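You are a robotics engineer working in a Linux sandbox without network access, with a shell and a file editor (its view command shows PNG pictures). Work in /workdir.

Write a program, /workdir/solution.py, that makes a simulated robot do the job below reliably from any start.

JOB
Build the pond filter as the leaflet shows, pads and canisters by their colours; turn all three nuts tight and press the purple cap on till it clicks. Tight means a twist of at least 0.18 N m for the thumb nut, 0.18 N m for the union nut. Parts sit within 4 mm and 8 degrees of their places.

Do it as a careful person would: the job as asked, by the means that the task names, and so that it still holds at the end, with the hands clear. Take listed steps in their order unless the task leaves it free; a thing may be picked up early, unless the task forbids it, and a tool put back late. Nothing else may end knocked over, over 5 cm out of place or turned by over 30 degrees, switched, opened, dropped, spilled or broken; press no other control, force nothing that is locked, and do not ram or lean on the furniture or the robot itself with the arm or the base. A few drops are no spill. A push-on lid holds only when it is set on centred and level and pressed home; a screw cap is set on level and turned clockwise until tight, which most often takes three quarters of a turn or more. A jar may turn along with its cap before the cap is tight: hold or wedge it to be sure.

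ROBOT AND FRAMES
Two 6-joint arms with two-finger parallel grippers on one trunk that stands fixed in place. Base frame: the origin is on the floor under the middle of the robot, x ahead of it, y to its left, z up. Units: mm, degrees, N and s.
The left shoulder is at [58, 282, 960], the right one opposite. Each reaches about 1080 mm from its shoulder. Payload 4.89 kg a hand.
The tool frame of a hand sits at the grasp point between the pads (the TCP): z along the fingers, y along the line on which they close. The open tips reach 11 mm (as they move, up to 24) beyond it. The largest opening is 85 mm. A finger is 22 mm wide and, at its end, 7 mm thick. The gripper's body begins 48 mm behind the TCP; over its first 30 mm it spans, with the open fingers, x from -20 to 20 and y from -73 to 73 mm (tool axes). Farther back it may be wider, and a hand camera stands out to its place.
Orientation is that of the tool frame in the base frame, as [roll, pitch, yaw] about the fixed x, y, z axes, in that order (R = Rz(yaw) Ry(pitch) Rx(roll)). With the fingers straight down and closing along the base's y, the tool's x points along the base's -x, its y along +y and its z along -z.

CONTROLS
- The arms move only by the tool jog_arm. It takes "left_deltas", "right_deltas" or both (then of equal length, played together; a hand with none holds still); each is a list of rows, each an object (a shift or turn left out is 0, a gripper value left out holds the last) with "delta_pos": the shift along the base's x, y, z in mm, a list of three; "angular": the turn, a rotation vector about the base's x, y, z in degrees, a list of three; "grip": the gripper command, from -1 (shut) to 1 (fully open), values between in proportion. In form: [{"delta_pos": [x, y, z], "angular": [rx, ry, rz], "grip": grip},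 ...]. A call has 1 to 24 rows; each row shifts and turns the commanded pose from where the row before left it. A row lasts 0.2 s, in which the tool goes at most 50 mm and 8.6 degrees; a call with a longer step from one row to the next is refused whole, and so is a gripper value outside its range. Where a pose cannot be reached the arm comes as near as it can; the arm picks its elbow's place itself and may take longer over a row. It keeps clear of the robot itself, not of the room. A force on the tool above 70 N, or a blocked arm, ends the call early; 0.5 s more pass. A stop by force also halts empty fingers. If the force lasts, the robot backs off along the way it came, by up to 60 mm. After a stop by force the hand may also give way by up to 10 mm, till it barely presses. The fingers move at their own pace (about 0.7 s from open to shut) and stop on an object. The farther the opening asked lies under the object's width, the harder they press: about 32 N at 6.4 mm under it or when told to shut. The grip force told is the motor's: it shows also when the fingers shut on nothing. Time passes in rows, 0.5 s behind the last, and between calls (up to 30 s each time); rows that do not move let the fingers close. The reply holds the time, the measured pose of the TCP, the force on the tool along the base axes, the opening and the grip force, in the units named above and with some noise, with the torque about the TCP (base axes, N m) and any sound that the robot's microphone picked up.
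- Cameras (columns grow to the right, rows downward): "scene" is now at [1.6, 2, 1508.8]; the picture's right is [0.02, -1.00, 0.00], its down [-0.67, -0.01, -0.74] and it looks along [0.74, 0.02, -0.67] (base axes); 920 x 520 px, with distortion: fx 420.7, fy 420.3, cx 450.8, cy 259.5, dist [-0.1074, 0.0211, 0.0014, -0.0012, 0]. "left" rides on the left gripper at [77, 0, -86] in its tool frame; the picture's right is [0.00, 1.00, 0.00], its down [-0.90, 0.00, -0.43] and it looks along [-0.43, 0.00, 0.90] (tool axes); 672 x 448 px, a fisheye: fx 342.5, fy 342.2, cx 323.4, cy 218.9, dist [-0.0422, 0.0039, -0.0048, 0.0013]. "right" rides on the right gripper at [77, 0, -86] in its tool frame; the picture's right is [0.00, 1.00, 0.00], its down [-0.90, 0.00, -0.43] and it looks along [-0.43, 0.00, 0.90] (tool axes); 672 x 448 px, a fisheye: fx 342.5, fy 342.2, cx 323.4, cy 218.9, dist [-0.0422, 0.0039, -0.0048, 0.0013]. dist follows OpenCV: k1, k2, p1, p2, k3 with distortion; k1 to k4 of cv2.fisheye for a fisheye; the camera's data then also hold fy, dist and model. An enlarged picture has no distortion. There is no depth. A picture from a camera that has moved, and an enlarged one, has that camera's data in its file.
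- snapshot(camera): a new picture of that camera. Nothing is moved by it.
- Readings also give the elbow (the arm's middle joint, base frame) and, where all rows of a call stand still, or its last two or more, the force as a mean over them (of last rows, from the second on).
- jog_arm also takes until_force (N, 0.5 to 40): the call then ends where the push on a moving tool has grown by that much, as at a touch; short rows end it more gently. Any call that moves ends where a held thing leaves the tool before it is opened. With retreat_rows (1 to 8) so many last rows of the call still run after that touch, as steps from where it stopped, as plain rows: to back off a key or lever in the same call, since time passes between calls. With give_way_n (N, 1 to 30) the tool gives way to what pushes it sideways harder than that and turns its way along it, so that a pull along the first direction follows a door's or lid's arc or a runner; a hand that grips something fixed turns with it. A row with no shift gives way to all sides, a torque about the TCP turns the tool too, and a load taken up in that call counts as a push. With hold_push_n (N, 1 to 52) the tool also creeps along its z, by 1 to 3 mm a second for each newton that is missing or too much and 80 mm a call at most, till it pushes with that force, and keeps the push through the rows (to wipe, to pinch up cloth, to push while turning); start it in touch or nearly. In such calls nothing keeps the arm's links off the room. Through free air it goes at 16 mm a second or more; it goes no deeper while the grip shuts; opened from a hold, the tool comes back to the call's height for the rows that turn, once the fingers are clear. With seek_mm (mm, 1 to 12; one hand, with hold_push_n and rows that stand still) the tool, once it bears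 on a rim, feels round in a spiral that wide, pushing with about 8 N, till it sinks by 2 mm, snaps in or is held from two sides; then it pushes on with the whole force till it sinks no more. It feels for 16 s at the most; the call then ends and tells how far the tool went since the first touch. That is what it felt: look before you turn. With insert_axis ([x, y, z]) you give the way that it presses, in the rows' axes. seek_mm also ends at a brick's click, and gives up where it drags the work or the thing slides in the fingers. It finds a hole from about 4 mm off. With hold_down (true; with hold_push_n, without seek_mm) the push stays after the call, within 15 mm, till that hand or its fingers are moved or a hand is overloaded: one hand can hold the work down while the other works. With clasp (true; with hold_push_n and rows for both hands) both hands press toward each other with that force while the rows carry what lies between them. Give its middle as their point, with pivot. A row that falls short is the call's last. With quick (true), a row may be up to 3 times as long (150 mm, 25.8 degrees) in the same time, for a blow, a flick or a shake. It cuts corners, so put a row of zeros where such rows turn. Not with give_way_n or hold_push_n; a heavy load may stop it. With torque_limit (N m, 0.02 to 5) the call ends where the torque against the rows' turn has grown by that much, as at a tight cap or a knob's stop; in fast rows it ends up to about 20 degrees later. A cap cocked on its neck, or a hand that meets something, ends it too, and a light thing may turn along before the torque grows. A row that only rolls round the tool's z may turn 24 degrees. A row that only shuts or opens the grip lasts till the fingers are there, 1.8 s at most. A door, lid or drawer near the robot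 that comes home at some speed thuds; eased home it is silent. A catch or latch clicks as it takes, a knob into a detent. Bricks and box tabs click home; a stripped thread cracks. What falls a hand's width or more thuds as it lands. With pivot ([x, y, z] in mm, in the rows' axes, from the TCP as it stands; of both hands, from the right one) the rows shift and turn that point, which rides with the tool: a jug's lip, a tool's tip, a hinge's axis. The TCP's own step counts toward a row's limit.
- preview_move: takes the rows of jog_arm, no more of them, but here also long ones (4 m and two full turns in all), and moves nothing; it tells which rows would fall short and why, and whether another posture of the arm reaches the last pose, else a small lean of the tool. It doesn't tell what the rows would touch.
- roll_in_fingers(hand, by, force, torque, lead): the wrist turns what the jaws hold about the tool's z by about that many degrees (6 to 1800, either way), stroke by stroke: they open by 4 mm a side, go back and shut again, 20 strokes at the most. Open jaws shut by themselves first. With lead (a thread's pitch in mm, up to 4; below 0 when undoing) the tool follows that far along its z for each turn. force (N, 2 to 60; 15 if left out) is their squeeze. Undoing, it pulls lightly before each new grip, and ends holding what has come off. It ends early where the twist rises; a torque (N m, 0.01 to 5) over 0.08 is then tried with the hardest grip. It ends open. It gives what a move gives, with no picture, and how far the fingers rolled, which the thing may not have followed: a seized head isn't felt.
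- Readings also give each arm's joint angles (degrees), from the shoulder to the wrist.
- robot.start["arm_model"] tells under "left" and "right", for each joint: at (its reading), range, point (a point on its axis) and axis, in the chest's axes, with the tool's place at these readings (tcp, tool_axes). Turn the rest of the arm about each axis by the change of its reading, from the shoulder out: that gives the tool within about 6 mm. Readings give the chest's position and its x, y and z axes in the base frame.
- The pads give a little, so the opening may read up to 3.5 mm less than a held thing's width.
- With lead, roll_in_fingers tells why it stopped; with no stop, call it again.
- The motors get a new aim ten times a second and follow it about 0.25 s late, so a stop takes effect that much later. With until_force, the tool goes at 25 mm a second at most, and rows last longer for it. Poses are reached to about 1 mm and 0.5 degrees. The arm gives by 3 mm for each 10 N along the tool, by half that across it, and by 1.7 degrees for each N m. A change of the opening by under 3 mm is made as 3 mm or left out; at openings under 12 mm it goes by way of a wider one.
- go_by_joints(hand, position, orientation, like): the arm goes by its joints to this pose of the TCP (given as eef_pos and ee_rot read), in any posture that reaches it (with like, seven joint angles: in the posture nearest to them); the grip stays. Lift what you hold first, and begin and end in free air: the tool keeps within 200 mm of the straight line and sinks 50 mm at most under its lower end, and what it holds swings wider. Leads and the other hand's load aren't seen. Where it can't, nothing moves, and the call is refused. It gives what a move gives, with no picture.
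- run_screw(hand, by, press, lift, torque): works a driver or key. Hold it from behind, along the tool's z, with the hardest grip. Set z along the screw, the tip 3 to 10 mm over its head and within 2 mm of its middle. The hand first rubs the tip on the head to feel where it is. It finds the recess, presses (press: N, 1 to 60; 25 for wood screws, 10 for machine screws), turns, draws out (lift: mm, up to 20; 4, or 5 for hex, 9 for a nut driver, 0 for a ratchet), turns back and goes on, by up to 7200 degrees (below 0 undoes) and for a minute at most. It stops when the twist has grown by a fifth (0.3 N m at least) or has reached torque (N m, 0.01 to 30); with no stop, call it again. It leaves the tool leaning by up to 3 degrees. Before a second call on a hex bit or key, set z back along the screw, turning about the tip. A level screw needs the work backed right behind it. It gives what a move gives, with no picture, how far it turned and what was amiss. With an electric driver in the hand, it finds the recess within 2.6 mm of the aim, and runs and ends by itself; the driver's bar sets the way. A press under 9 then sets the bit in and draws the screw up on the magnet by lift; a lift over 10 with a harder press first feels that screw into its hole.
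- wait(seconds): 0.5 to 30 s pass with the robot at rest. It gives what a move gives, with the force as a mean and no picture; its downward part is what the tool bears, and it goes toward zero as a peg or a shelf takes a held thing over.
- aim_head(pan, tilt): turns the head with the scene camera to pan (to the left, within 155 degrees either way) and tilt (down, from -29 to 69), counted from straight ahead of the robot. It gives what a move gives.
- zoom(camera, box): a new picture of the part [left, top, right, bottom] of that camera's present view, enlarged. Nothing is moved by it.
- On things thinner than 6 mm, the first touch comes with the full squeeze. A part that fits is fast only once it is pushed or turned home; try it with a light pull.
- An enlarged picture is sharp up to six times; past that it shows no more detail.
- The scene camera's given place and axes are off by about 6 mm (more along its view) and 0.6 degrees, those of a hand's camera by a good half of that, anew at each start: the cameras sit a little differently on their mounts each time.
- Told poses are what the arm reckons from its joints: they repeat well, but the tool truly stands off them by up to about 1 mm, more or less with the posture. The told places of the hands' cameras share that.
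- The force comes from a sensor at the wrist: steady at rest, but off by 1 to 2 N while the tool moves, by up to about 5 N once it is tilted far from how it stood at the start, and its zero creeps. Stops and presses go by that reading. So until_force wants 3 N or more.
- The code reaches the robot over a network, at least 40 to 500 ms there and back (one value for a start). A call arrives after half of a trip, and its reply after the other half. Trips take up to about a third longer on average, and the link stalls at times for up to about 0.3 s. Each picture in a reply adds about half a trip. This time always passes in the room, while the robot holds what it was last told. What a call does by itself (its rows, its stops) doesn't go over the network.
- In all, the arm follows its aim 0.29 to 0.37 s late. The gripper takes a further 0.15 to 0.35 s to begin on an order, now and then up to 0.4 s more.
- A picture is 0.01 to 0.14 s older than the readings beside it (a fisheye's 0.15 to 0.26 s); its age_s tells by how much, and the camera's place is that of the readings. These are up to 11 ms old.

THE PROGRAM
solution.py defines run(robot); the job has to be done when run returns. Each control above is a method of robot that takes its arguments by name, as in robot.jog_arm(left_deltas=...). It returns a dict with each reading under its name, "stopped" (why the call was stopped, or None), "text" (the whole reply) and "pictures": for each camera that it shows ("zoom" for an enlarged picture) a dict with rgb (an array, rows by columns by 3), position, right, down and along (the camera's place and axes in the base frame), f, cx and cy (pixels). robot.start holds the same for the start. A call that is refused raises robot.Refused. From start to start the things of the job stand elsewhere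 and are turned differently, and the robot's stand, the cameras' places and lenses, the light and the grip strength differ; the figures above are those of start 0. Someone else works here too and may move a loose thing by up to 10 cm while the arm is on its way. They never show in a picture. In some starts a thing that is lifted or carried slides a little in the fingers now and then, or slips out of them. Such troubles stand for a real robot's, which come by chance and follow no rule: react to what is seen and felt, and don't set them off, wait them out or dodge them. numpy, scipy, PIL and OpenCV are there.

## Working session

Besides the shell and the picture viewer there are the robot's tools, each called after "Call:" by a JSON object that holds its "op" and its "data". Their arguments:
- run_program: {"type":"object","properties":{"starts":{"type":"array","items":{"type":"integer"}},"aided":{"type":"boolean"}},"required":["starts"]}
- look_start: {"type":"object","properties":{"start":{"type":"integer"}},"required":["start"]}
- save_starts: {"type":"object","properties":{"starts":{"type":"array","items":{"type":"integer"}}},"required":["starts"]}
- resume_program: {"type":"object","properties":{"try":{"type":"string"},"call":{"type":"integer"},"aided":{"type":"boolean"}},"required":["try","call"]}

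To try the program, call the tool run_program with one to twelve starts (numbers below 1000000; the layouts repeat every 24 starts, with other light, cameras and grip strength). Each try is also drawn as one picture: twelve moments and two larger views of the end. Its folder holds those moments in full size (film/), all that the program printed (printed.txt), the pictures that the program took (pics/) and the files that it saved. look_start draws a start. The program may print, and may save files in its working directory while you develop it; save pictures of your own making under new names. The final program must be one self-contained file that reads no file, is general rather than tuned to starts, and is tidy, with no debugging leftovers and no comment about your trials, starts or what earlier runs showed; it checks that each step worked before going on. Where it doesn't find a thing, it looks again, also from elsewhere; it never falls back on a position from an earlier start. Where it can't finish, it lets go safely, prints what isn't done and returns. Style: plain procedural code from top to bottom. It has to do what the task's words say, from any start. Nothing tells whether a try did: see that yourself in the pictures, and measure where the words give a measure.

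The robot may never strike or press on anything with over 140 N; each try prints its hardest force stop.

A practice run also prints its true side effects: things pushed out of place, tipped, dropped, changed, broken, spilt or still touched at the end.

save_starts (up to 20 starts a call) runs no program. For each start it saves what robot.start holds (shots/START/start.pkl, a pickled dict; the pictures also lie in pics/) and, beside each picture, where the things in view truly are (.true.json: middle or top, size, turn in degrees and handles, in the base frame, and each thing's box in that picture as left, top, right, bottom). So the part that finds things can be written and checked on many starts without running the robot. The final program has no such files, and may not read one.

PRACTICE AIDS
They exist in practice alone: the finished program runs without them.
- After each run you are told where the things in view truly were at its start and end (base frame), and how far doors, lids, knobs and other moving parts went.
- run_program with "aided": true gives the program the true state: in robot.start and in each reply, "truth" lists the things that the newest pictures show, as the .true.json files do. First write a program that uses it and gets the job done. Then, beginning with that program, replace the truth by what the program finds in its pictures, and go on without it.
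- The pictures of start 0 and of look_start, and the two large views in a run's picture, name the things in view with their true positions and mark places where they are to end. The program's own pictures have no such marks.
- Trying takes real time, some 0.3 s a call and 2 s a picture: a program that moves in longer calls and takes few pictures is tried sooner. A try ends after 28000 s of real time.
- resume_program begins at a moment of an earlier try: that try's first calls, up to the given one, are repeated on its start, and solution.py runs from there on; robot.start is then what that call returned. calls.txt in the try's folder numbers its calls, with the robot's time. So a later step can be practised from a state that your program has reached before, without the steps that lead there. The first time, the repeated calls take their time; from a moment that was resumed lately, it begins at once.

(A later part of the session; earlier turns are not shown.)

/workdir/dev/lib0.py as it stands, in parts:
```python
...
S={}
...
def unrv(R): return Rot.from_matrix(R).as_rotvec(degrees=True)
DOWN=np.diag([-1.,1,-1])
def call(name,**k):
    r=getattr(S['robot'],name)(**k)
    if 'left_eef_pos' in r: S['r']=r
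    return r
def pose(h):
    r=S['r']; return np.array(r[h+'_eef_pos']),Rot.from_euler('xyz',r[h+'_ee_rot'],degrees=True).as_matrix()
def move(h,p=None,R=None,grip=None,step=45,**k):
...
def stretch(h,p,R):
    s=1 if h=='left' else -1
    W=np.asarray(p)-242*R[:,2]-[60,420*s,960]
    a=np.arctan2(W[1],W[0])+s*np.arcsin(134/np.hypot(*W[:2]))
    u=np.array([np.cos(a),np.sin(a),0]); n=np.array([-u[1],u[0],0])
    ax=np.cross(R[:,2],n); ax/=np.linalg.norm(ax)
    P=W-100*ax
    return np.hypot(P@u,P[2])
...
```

```bash
cd /workdir; head -20 runs/003_start0/printed.txt; cat > dev/mont.py <<'E'
import numpy as np, cv2
from PIL import Image
def mont(ims,path,cols=3,w=520):
    ims=[cv2.resize(np.asarray(m),(w,int(round(np.asarray(m).shape[0]*w/np.asarray(m).shape[1]))),interpolation=cv2.INTER_AREA) for m in ims]
    h=max(m.shape[0] for m in ims); rows=-(-len(ims)//cols)
    W=np.zeros((rows*h,cols*w,3),np.uint8)
    for i,m in enumerate(ims): W[(i//cols)*h:(i//cols)*h+m.shape[0],(i%cols)*w:(i%cols+1)*w]=m[...,:3]
    Image.fromarray(W).save(path)
E
cat > t4.py <<'E'
import pickle,sys,numpy as np
sys.path.insert(0,'dev');from mont import mont
from scipy.spatial.transform import Rotation as Rot
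np.set_printoptions(precision=4,suppress=True,linewidth=200)
P=pickle.load(open('runs/003_start0/pics.pkl','rb'))
for p in P:
    h=p['cam']
    if h=='scene':continue
    d=p['reading'];t=np.array(d[h+'_eef_pos']); R=Rot.from_euler('xyz',d[h+'_ee_rot'],degrees=True).as_matrix()
    print(h,p['rgb'].shape,p['f'],p['cx'],p['cy'],R.T@(p['position']-t),R.T@p['right'],R.T@p['along'])
mont([p['rgb'] for p in P[1:11]]+[P[11]['rgb'],P[-1]['rgb']],'pics/m1.png')
E
python3 t4.py
```

```text
left hand would fall short: row 1 (row 1: joint 3 at its end (1 is at the shoulder); short by 112.0 mm and 0.0 degrees; no clear posture reaches the last pose from here)
left 0 0 [715, 0, 900] 690.868979850628
   [-0.3  0.3 -0.8] [ 0.2  0.2 -0. ] 9.1 5.4
   [ 0.9 -0.4  1.2] [ 0.2  0.1 -0. ] 10.1 5.9
   [-0.4 -0.2 -0.2] [-0.3 -0.4 -0. ] 11.2 6.4
left 80 0 [715, 0, 900] 690.868979850628
   [-0.4 -0.2 -0.6] [-0.16  0.23  0.2 ] 14.9 9.5
   [-0.5 -0.2  0.2] [-0.16  0.23  0.1 ] 15.9 10.0
   [0.5 0.7 0.2] [-0.15 -0.28 -0.5 ] 17.0 10.4
left -80 0 [715, 0, 900] 690.868979850628
   [ 0.5  0.3 -0.2] [-0.51  0.01  0.4 ] 22.2 13.5
   [-0.6  0.4  0.1] [ 0.08  0.12 -0.3 ] 23.3 14.2
   [ 0.7 -0.5  0. ] [ 0.09 -0.49  0.3 ] 24.3 14.7
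left 0 0 [860, 0, 920] 818.8629998736309
   [-0.8  1.   0.8] [-0.2 -0.2 -0. ] 27.6 16.7
   [-1.5  0.2 -0.7] [-0.1  0.  -0.1] 28.8 17.4
   [-1.5  0.2 -0.8] [-0.1  0.  -0.1] 29.9 17.9
left 0 15 [880, 0, 900] 773.1822864976878
   [-0.1  0.5 -0.6] [-0.1   0.3  -0.13] 31.9 19.9
   [ 0.2 -0.7 -0.2] [-0.1  -0.3  -0.13] 33.0 20.3
left (448, 672, 3) 342.5 323.4 218.9 [ 77.0054   0.5526 -85.4437] [-0.0016  1.     -0.0019] [-0.4294  0.001   0.9031]
left (672, 672, 3) 374.1 334.5 370.4 [ 77.0047   0.5521 -85.5437] [-0.0017  1.     -0.002 ] [-0.4293  0.0011  0.9031]
left (672, 672, 3) 374.1 334.5 370.4 [ 76.3758   0.3746 -85.57  ] [-0.0005  0.9999 -0.0005] [-0.431   0.0002  0.9024]
left (672, 672, 3) 374.1 334.5 370.4 [ 77.0637  -0.4955 -85.4076] [-0.0025  1.      0.0004] [-0.4297 -0.0014  0.903 ]
left (448, 672, 3) 342.5 323.4 218.9 [ 77.3013   0.5159 -85.501 ] [-0.0021  1.     -0.0017] [-0.4306  0.0006  0.9025]
left (672, 672, 3) 374.1 334.5 370.4 [ 77.3013   0.5159 -85.501 ] [-0.0021  1.     -0.0017] [-0.4306  0.0006  0.9025]
left (672, 672, 3) 374.1 334.5 370.4 [ 77.244    0.4285 -85.618 ] [-0.0022  1.     -0.0007] [-0.4306 -0.0004  0.9025]
left (672, 672, 3) 374.1 334.5 370.4 [ 76.4627   0.5659 -85.5347] [-0.0016  1.     -0.0001] [-0.4315 -0.0006  0.9022]
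left (672, 672, 3) 374.1 334.5 370.4 [ 77.3067  -0.436  -85.4723] [-0.0014  1.     -0.0001] [-0.429  -0.0005  0.9033]
left (672, 672, 3) 374.1 334.5 370.4 [ 77.0154   0.2639 -85.3701] [-0.0011  1.     -0.0028] [-0.4301  0.0021  0.9027]
left (672, 672, 3) 986.9 337.2 -13.8 [ 76.7998   0.3833 -85.7667] [-0.0011  1.     -0.002 ] [-0.43    0.0012  0.9028]
right (448, 672, 3) 342.5 323.4 218.9 [ 76.6086  -0.9652 -86.2   ] [-0.0015  1.     -0.0018] [-0.4305  0.0011  0.9026]
right (672, 672, 3) 374.1 334.5 370.4 [ 76.6086  -0.9652 -86.2   ] [-0.0015  1.     -0.0018] [-0.4306  0.0011  0.9026]
right (672, 672, 3) 374.1 334.5 370.4 [ 77.4958  -0.3566 -86.8063] [-0.0009  1.     -0.001 ] [-0.4308  0.0005  0.9025]
right (672, 672, 3) 374.1 334.5 370.4 [ 75.9188   0.2501 -86.1318] [-0.0023  1.     -0.0001] [-0.4293 -0.001   0.9032]
right (448, 672, 3) 342.5 323.4 218.9 [ 76.8467  -0.9688 -86.2343] [-0.0016  1.     -0.0021] [-0.4307  0.0012  0.9026]
right (672, 672, 3) 374.1 334.5 370.4 [ 76.8462  -1.0688 -86.3343] [-0.0016  1.     -0.0021] [-0.4306  0.0012  0.9026]
right (672, 672, 3) 374.1 334.5 370.4 [ 76.7304  -0.6365 -86.0928] [-0.0023  1.     -0.0016] [-0.4306  0.0005  0.9026]
right (672, 672, 3) 374.1 334.5 370.4 [ 77.5867  -0.0793 -86.2297] [-0.0017  1.     -0.0001] [-0.432  -0.0007  0.9019]
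right (672, 672, 3) 374.1 334.5 370.4 [ 76.059   -0.2568 -86.2376] [-0.0015  1.     -0.0003] [-0.4299 -0.0005  0.9029]
right (672, 672, 3) 374.1 334.5 370.4 [ 76.6904  -0.6143 -86.1916] [-0.0016  1.     -0.0028] [-0.43    0.0019  0.9028]
right (672, 672, 3) 986.9 337.2 -13.8 [ 76.8087  -0.4649 -86.2346] [-0.0025  1.     -0.001 ] [-0.4302 -0.0002  0.9027]
```

View /workdir/pics/m1.png

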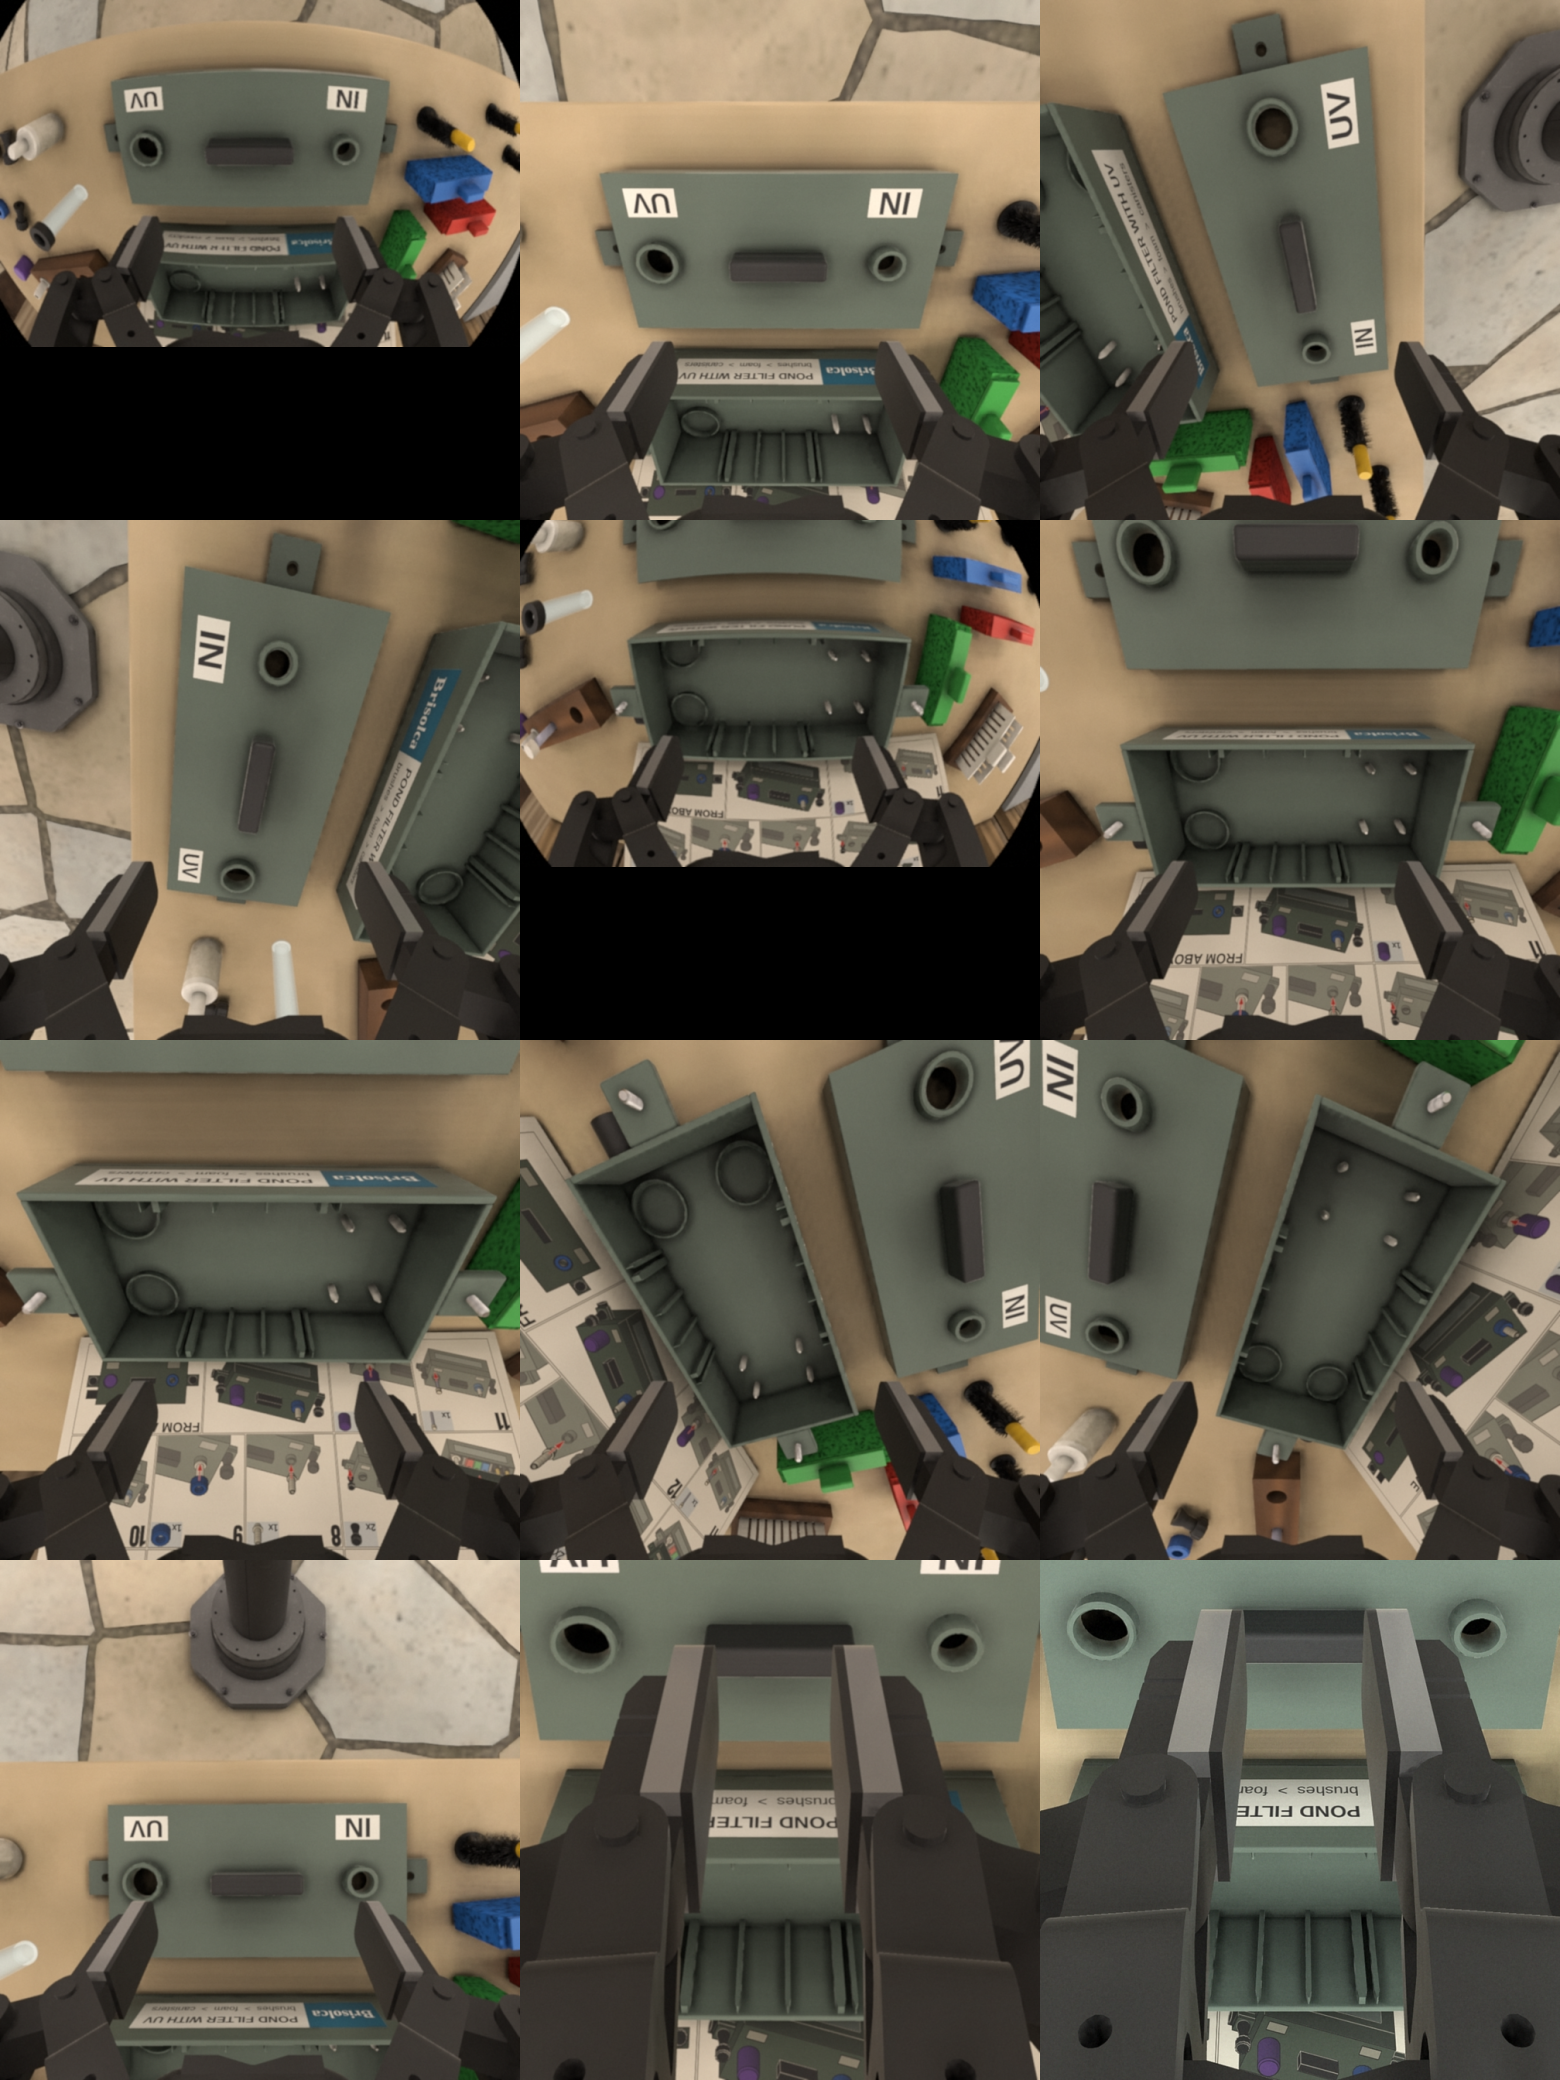

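```bash
cd /workdir; cat > dev/e2.py <<'E'
def run(robot):
    S['robot']=robot; S['r']=robot.start
    h='left'; p=np.array([800,200,950.])
    def rep(t,ref=None):
        q,Q=pose(h); print(t,q-(p if ref is None else ref),unrv(Q@DOWN.T),S['r']['time'],S['r'][h+'_joint angles'])
    move(h,p,DOWN); rep('arr')
    for i in range(6): call('wait',seconds=1); rep('wait')
    for i in range(2): call('jog_arm',left_deltas=[{}]); rep('zero')
    for ax in (0,1):
      for sg in (1,-1):
        for i in range(8):
            d=np.zeros(3); d[ax]=.25*sg
            call('jog_arm',left_deltas=[{'delta_pos':d.tolist()}]); rep(f'step{ax}{sg}')
    rng=np.random.default_rng(0)
    for mode in range(3):
        for i in range(6):
            d=rng.normal(size=3)*20
            w=[np.ones(2),np.array([8,8,4,2,1,.5,.2,.1]),np.array([1,1,0,0,0,0,0])][mode]; w=w/w.sum()
            q0=pose(h)[0]
            call('jog_arm',left_deltas=[{'delta_pos':(d*k).tolist()} for k in w]); p=p+d; rep(f'mode{mode} {pose(h)[0]-q0-d}')
    print('.'*1500)
E
cat dev/lib0.py dev/e2.py > solution.py
```

```text
(no output)
```

Call:
{"op": "run_program", "data": {"starts": [0], "aided": true}}

```text
start 0: the program ran to its end; ended at 84 s after 59 calls; force stops 0; side effects: none; picture: runs/004_start0/film.png
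truly, at the start (base frame, mm): filter brush middle [690.0, 200.0, 781.0], turned 145.0 degrees; filter brush middle [724.0, 411.0, 781.0], turned -7.0 degrees; filter brush middle [667.0, 332.0, 781.0], turned -127.0 degrees; filter brush middle [723.0, 510.0, 781.0], turned 141.0 degrees; slotted plate middle [992.0, 363.0, 787.0], turned -116.0 degrees; slotted plate middle [970.0, 320.0, 787.0], turned -116.0 degrees; coarse foam pad middle [747.0, 240.0, 781.0], turned 6.0 degrees; medium foam pad middle [867.0, 191.0, 781.0], turned -93.0 degrees; fine foam pad middle [803.0, 292.0, 781.0], turned 0.0 degrees; zeolite canister middle [697.0, -240.0, 781.0], turned 154.0 degrees; carbon canister middle [718.0, -406.0, 781.0], turned 136.0 degrees; filter lid middle [715.0, 0.0, 769.0], turned -90.0 degrees; quartz sleeve middle [785.0, -217.0, 792.0], turned -72.0 degrees; ultraviolet lamp middle [945.0, -314.0, 796.0], turned -71.0 degrees; hose tail middle [967.0, -379.0, 794.0], turned -71.0 degrees; thumb nut middle [713.0, -344.0, 753.0], turned 177.0 degrees
truly, at the end (base frame, mm): filter brush middle [690.0, 200.0, 781.0], turned 145.0 degrees; filter brush middle [724.0, 411.0, 781.0], turned -7.0 degrees; filter brush middle [667.0, 332.0, 781.0], turned -127.0 degrees; filter brush middle [723.0, 510.0, 781.0], turned 141.0 degrees; slotted plate middle [992.0, 363.0, 787.0], turned -116.0 degrees; slotted plate middle [970.0, 320.0, 787.0], turned -116.0 degrees; coarse foam pad middle [747.0, 240.0, 781.0], turned 6.0 degrees; medium foam pad middle [867.0, 191.0, 781.0], turned -93.0 degrees; fine foam pad middle [803.0, 292.0, 781.0], turned 0.0 degrees; zeolite canister middle [697.0, -240.0, 781.0], turned 154.0 degrees; carbon canister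 middle [718.0, -406.0, 781.0], turned 136.0 degrees; filter lid middle [715.0, 0.0, 769.0], turned -90.0 degrees; quartz sleeve middle [785.0, -217.0, 792.0], turned -72.0 degrees; ultraviolet lamp middle [945.0, -314.0, 796.0], turned -71.0 degrees; hose tail middle [967.0, -379.0, 794.0], turned -71.0 degrees; thumb nut middle [713.0, -344.0, 753.0], turned 177.0 degrees
7] [-0.87  0.11  0.76] [0. 0. 0.] 63.1 [7.5, 42.4, 0.0, 64.7, 107.1, 90.0, 7.5]
mode1 [ 0.33  0.15 -0.4 ] [-0.53  0.27  0.36] [0. 0. 0.] 65.5 [8.4, 40.2, 0.0, 68.1, 108.2, 90.0, 8.4]
mode1 [ 0.69 -0.02 -0.12] [0.16 0.25 0.24] [0. 0. 0.] 68.0 [8.9, 38.0, 0.0, 72.3, 110.3, 90.0, 8.9]
mode1 [-0.42 -0.49 -0.51] [-0.26 -0.24 -0.26] [0. 0. 0.] 70.4 [8.5, 38.8, 0.0, 69.9, 108.7, 90.0, 8.5]
mode2 [-0.52  0.29  0.32] [-0.78  0.05  0.06] [0. 0. 0.] 72.7 [8.9, 36.5, 0.0, 71.4, 107.9, 90.0, 8.9]
mode2 [ 0.73 -0.12  0.02] [-0.05 -0.07  0.08] [0. 0. 0.] 74.9 [10.4, 40.8, 0.0, 59.5, 100.3, 90.0, 10.4]
mode2 [ 0.08  0.47 -0.09] [ 0.03  0.41 -0.01] [0. 0. 0.] 77.2 [8.9, 44.0, 0.0, 53.2, 97.2, 90.0, 8.9]
mode2 [-0.12 -0.56 -0.31] [-0.09 -0.15 -0.32] [0. 0. 0.] 79.4 [6.9, 40.8, 0.0, 53.0, 93.8, 90.0, 6.8]
mode2 [-0.83  0.2   0.25] [-0.92  0.04 -0.06] [0. 0. 0.] 81.7 [4.7, 45.7, 0.0, 43.3, 89.1, 90.0, 4.7]
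mode2 [0.77 0.09 0.07] [-0.16  0.13  0.01] [0. 0. 0.] 84.0 [4.8, 41.4, 0.0, 49.0, 90.4, 90.0, 4.8]
............................................................................................................................................................................................................................................................................................................................................................................................................................................................................................................................................................................................................................................................................................................................................................................................................................................................................................................................................................................................................................................................................................................................................................................................................................................................................................................................................................................................................................................................................................................................................................
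```

```bash
cd /workdir; grep -v '^\.\.\.' runs/004_start0/printed.txt | sed 's/  */ /g'
```

```text
arr [-0.5 0. 0.3] [ 0.1 0.2 -0. ] 1.6 [6.6, 41.0, 0.0, 62.0, 102.8, 90.1, 6.5]
wait [-0.5 0.4 0.1] [0. 0. 0.] 3.3 [6.5, 40.9, 0.0, 62.3, 103.1, 90.0, 6.5]
wait [-0.5 0.3 0.1] [0. 0. 0.] 5.1 [6.5, 40.9, 0.0, 62.3, 103.1, 90.0, 6.5]
wait [-0.5 0.3 0.1] [0. 0. 0.] 6.8 [6.5, 40.9, 0.0, 62.3, 103.1, 90.0, 6.5]
wait [-0.5 0.4 0.1] [0. 0. 0.] 8.6 [6.5, 40.9, 0.0, 62.3, 103.1, 90.0, 6.5]
wait [-0.5 0.3 0.1] [0. 0. 0.] 10.3 [6.5, 40.9, 0.0, 62.3, 103.1, 90.0, 6.5]
wait [-0.5 0.4 0.1] [0. 0. 0.] 12.1 [6.5, 40.9, 0.0, 62.3, 103.1, 90.0, 6.5]
zero [-0.5 0.3 0.1] [0. 0. 0.] 13.1 [6.5, 40.9, 0.0, 62.3, 103.1, 90.0, 6.5]
zero [-0.5 0.4 0.1] [0. 0. 0.] 14.2 [6.5, 40.9, 0.0, 62.3, 103.1, 90.0, 6.5]
step01 [0.4 0.3 0. ] [0. 0. 0.] 15.2 [6.5, 41.0, 0.0, 62.0, 103.0, 90.0, 6.5]
step01 [0.4 0.3 0.1] [0. 0. 0.] 16.3 [6.5, 41.0, 0.0, 62.0, 103.0, 90.0, 6.5]
step01 [0.4 0.3 0. ] [0. 0. 0.] 17.4 [6.5, 41.0, 0.0, 62.0, 103.0, 90.0, 6.5]
step01 [0.4 0.3 0. ] [0. 0. 0.] 18.4 [6.5, 41.0, 0.0, 62.1, 103.0, 90.0, 6.5]
step01 [0.4 0.3 0. ] [0. 0. 0.] 19.5 [6.5, 41.0, 0.0, 62.0, 103.0, 90.0, 6.5]
step01 [ 1.4 0.1 -0.1] [0. 0. 0.] 20.6 [6.5, 41.2, 0.0, 61.8, 102.9, 90.0, 6.5]
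step01 [1.4 0.1 0. ] [0. 0. 0.] 21.6 [6.5, 41.1, 0.0, 61.8, 102.9, 90.0, 6.5]
step01 [ 1.4 0.1 -0.1] [0. 0. 0.] 22.7 [6.5, 41.1, 0.0, 61.8, 102.9, 90.0, 6.5]
step0-1 [ 1.4 0.1 -0.1] [0. 0. 0.] 23.8 [6.5, 41.1, 0.0, 61.8, 102.9, 90.0, 6.5]
step0-1 [ 1.4 0.1 -0.1] [0. 0. 0.] 24.9 [6.5, 41.1, 0.0, 61.8, 102.9, 90.0, 6.5]
step0-1 [ 1.4 0.1 -0.1] [0. 0. 0.] 25.9 [6.5, 41.1, 0.0, 61.8, 102.9, 90.0, 6.5]
step0-1 [0.5 0.4 0.2] [0. 0. 0.] 27.0 [6.5, 41.0, 0.0, 62.1, 103.0, 90.0, 6.5]
step0-1 [0.6 0.4 0. ] [0. 0. 0.] 28.1 [6.5, 41.0, 0.0, 62.0, 103.0, 90.0, 6.5]
step0-1 [0.6 0.4 0.1] [0. 0. 0.] 29.1 [6.5, 41.0, 0.0, 62.0, 103.0, 90.0, 6.5]
step0-1 [0.6 0.4 0. ] [0. 0. 0.] 30.2 [6.5, 41.0, 0.0, 62.0, 103.0, 90.0, 6.5]
step0-1 [0.6 0.4 0. ] [0. 0. 0.] 31.3 [6.5, 41.0, 0.0, 62.0, 103.0, 90.0, 6.5]
step11 [0.6 0.4 0. ] [0. 0. 0.] 32.3 [6.5, 41.0, 0.0, 62.0, 103.0, 90.0, 6.5]
step11 [0.6 0.4 0.1] [0. 0. 0.] 33.4 [6.5, 41.0, 0.0, 62.0, 103.0, 90.0, 6.5]
step11 [0.6 0.4 0. ] [0. 0. 0.] 34.4 [6.5, 41.0, 0.0, 62.0, 103.0, 90.0, 6.5]
step11 [-0.6 1.3 0.3] [0. 0. 0.] 35.5 [6.5, 40.8, 0.0, 62.4, 103.2, 90.0, 6.4]
step11 [-0.5 1.3 0.1] [0. 0. 0.] 36.5 [6.5, 40.8, 0.0, 62.4, 103.2, 90.0, 6.4]
step11 [-0.5 1.3 0.2] [0. 0. 0.] 37.6 [6.5, 40.8, 0.0, 62.4, 103.2, 90.0, 6.4]
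step11 [-0.5 1.3 0.1] [0. 0. 0.] 38.6 [6.5, 40.8, 0.0, 62.4, 103.2, 90.0, 6.4]
step11 [-0.5 1.3 0.2] [0. 0. 0.] 39.7 [6.5, 40.8, 0.0, 62.4, 103.2, 90.0, 6.4]
step1-1 [-0.5 1.3 0.2] [0. 0. 0.] 40.8 [6.5, 40.8, 0.0, 62.4, 103.2, 90.0, 6.4]
step1-1 [-0.5 1.3 0.2] [0. 0. 0.] 41.8 [6.5, 40.8, 0.0, 62.4, 103.2, 90.0, 6.4]
step1-1 [-0.5 1.3 0.2] [0. 0. 0.] 42.9 [6.5, 40.8, 0.0, 62.4, 103.2, 90.0, 6.4]
step1-1 [-0.5 1.3 0.2] [0. 0. 0.] 43.9 [6.5, 40.8, 0.0, 62.4, 103.2, 90.0, 6.4]
step1-1 [-0.5 1.3 0.2] [0. 0. 0.] 45.0 [6.5, 40.8, 0.0, 62.4, 103.2, 90.0, 6.4]
step1-1 [-0.4 0.2 0.2] [0. 0. 0.] 46.0 [6.5, 40.9, 0.0, 62.3, 103.1, 90.0, 6.5]
step1-1 [-0.4 0.2 0.2] [0. 0. 0.] 47.1 [6.5, 40.9, 0.0, 62.3, 103.1, 90.0, 6.5]
step1-1 [-0.4 0.2 0.2] [0. 0. 0.] 48.2 [6.5, 40.9, 0.0, 62.3, 103.1, 90.0, 6.5]
mode0 [ 0.79 -0.16 -0.01] [0.39 0.04 0.19] [0. 0. 0.] 49.4 [6.7, 41.1, 0.0, 60.0, 101.0, 90.0, 6.7]
mode0 [-0.9 0.31 -0.03] [-0.51 0.36 0.16] [0. 0. 0.] 50.7 [7.5, 41.5, 0.0, 58.1, 99.6, 90.0, 7.5]
mode0 [-0.18 -0.04 -0.43] [-0.69 0.31 -0.27] [0. 0.1 0. ] 52.0 [5.9, 45.1, 0.0, 54.0, 99.0, 89.9, 5.8]
mode0 [0.31 0.27 0.17] [-0.38 0.58 -0.09] [0. 0. 0.] 53.2 [7.0, 41.7, 0.0, 59.8, 101.5, 90.0, 7.0]
mode0 [-0.5 -0.02 0.72] [-0.88 0.56 0.63] [ 0. -0.1 0. ] 54.4 [7.8, 36.4, 0.0, 72.7, 109.2, 90.0, 7.8]
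mode0 [ 0.55 -0.51 -0.17] [-0.34 0.04 0.45] [0. 0. 0.] 55.7 [8.9, 35.4, 0.0, 75.3, 110.7, 90.0, 8.8]
mode1 [-0.43 -0.25 -0.13] [-0.77 -0.21 0.32] [0. 0. 0.] 58.2 [7.1, 35.7, 0.0, 75.3, 110.9, 90.0, 7.1]
mode1 [ 0.27 1.1 -0.43] [-0.5 0.89 -0.11] [0. 0. 0.] 60.6 [7.8, 39.4, 0.0, 67.8, 107.2, 90.0, 7.8]
mode1 [-0.37 -0.78 0.87] [-0.87 0.11 0.76] [0. 0. 0.] 63.1 [7.5, 42.4, 0.0, 64.7, 107.1, 90.0, 7.5]
mode1 [ 0.33 0.15 -0.4 ] [-0.53 0.27 0.36] [0. 0. 0.] 65.5 [8.4, 40.2, 0.0, 68.1, 108.2, 90.0, 8.4]
mode1 [ 0.69 -0.02 -0.12] [0.16 0.25 0.24] [0. 0. 0.] 68.0 [8.9, 38.0, 0.0, 72.3, 110.3, 90.0, 8.9]
mode1 [-0.42 -0.49 -0.51] [-0.26 -0.24 -0.26] [0. 0. 0.] 70.4 [8.5, 38.8, 0.0, 69.9, 108.7, 90.0, 8.5]
mode2 [-0.52 0.29 0.32] [-0.78 0.05 0.06] [0. 0. 0.] 72.7 [8.9, 36.5, 0.0, 71.4, 107.9, 90.0, 8.9]
mode2 [ 0.73 -0.12 0.02] [-0.05 -0.07 0.08] [0. 0. 0.] 74.9 [10.4, 40.8, 0.0, 59.5, 100.3, 90.0, 10.4]
mode2 [ 0.08 0.47 -0.09] [ 0.03 0.41 -0.01] [0. 0. 0.] 77.2 [8.9, 44.0, 0.0, 53.2, 97.2, 90.0, 8.9]
mode2 [-0.12 -0.56 -0.31] [-0.09 -0.15 -0.32] [0. 0. 0.] 79.4 [6.9, 40.8, 0.0, 53.0, 93.8, 90.0, 6.8]
mode2 [-0.83 0.2 0.25] [-0.92 0.04 -0.06] [0. 0. 0.] 81.7 [4.7, 45.7, 0.0, 43.3, 89.1, 90.0, 4.7]
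mode2 [0.77 0.09 0.07] [-0.16 0.13 0.01] [0. 0. 0.] 84.0 [4.8, 41.4, 0.0, 49.0, 90.4, 90.0, 4.8]
```

```bash
cd /workdir
cat > t5.py <<'E'
import numpy as np
np.set_printoptions(precision=1,suppress=True,linewidth=200)
C=np.array([1.6,2,1508.8]);R=np.array([[0.0226,-0.9997,0],[-0.6742,-0.0153,-0.7384],[0.7382,0.0167,-0.6744]])
def ray(K,u,v): return np.array([(u-K[1])/K[0],(v-K[2])/K[0],1])@R
def bp(K,u,v,z): d=ray(K,u,v); return C+d*(z-C[2])/d[2]
def bx(K,u,v,x): d=ray(K,u,v); return C+d*(x-C[0])/d[0]
K=(2851,379.2,-.7)
a=bp(K,100,414,740);b=bp(K,818,427,740);print(a,b); t=bx(K,94,353,a[0]);print(t); z=t[2]
for n,u,v,zz in [('c',129,95,z),('c',797,105,z),('c',826,366,z),('lab',169,288,z),('lab',269,333,z),('lab',674,297,z),('lab',783,343,z),('hole',70,270,744),('hole',851,284,744),('tab',32,238,744),('tab',23,303,744),('tab',899,318,744),('inbase',227,244,z),('inL',189,192,z+14),('inR',261,192,z+14),('inF',226,214,z+14),('inB',226,171,z+14),('uvbase',721,259,z),('uvL',676,204,z+12),('uvR',767,205,z+12),('uvF',722,232,z+12),('uvB',722,177,z+12),('h',363,234,z),('h',559,238,z),('h',365,159,798)]: print(n,bp(K,u,v,zz))
K=(2963.9,358.5,361.8)
a=bp(K,117,435,740);b=bp(K,773,445,740);print(a,b); t=bx(K,106,305,a[0]);print(t); z=t[2]
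for n,u,v,zz in [('c',134,96,z),('c',764,104,z),('c',789,314,z),('ci',145,101,z),('stud',75,196,z),('stud',822,206,z),('tab',37,170,z),('tab',32,222,z),('pin',194,269,744),('pin',284,270,744),('ringL',621,248,752),('ringR',734,249,752),('ringB',677,214,752),('ringF',677,282,752),('rib',335,108,z-1),('rib',357,108,z-1),('rib',434,110,z-1),('rib',508,110,z-1),('rib',585,111,z-1),('rib',607,111,z-1)]: print(n,bp(K,u,v,zz))
print(bx(K,174,335,a[0]),bx(K,714,412,b[0]))
K=(1626.6,-90.2,237.4)
print('cap',bp(K,605,112,782),bp(K,592,171,740),'union',bp(K,633,267,758),bp(K,630,303,740),'nut2',bp(K,520,266,753),'nut1',bp(K,505,397,753))
K=(1804.7,447.6,601.1)
print('leaflet',bp(K,150,492,740),bp(K,768,492,740),[ (bx(K,134,32,x),bx(K,783,28,x)) for x in (1050,1100,1150)])
E
python3 t5.py
```

```text
[628.9 112.5 740. ] [ 628.8 -134.6  740. ]
[628.9 112.4 772.1]
c [753.4 111.5 772.1]
c [ 753.7 -134.8  772.1]
c [ 628.8 -133.9  772.1]
lab [658.7  89.4 772.1]
lab [639.1  53.8 772.1]
lab [658.5 -84.5 772.1]
lab [ 638.6 -120.3  772.1]
hole [691.6 129.  744. ]
hole [ 691.2 -151.6  744. ]
tab [707.  144.5 744. ]
tab [675.5 144.2 744. ]
tab [ 675.5 -167.   744. ]
inbase [679.7  70.7 772.1]
inL [691.2  84.2 786.1]
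inR [691.7  59.  786.1]
inF [680.9  70.6 786.1]
inB [701.7  71.9 786.1]
uvbase [ 676.5 -101.8  772.1]
uvL [691.1 -86.1 784.1]
uvR [ 691.4 -117.9  784.1]
uvF [ 678.1 -101.3  784.1]
uvB [ 704.6 -103.1  784.1]
h [685.5  23.2 772.1]
h [685.2 -45.7 772.1]
h [697.1  22.7 798. ]
[800.4 110.5 740. ] [ 800.6 -134.6  740. ]
[800.4 110.9 804.8]
c [924.1 110.6 804.8]
c [ 924.5 -135.   804.8]
c [ 801.1 -134.3  804.8]
ci [921.  106.  804.8]
stud [862.  127.9 804.8]
stud [ 862.4 -151.8  804.8]
tab [877.2 143.7 804.8]
tab [846.4 142.4 804.8]
pin [891.8  87.3 744. ]
pin [892.   51.7 744. ]
ringL [899.  -81.5 752. ]
ringR [ 899.4 -126.1  752. ]
ringB [ 920.6 -104.8  752. ]
ringF [ 879.  -102.4  752. ]
rib [919.5  31.9 803.8]
rib [919.7  23.4 803.8]
rib [919.1  -6.6 803.8]
rib [919.8 -35.4 803.8]
rib [919.8 -65.3 803.8]
rib [920.  -73.8 803.8]
[800.4  87.  790.8] [ 800.6 -111.3  756.4]
cap [ 943.  -479.9  782. ] [ 926.7 -477.7  740. ] union [ 804.9 -465.2  758. ] [ 788.8 -463.7  740. ] nut2 [ 809.6 -392.3  753. ] nut1 [ 690.1 -352.8  753. ]
leaflet [948.  224.8 740. ] [ 957.4 -193.2  740. ] [(array([1050. ,  218.2, 1019.9]), array([1050. , -178. , 1026.6])), (array([1100. ,  228.5,  996.6]), array([1100. , -186.6, 1003.6])), (array([1150. ,  238.8,  973.3]), array([1150. , -195.2,  980.6]))]
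```

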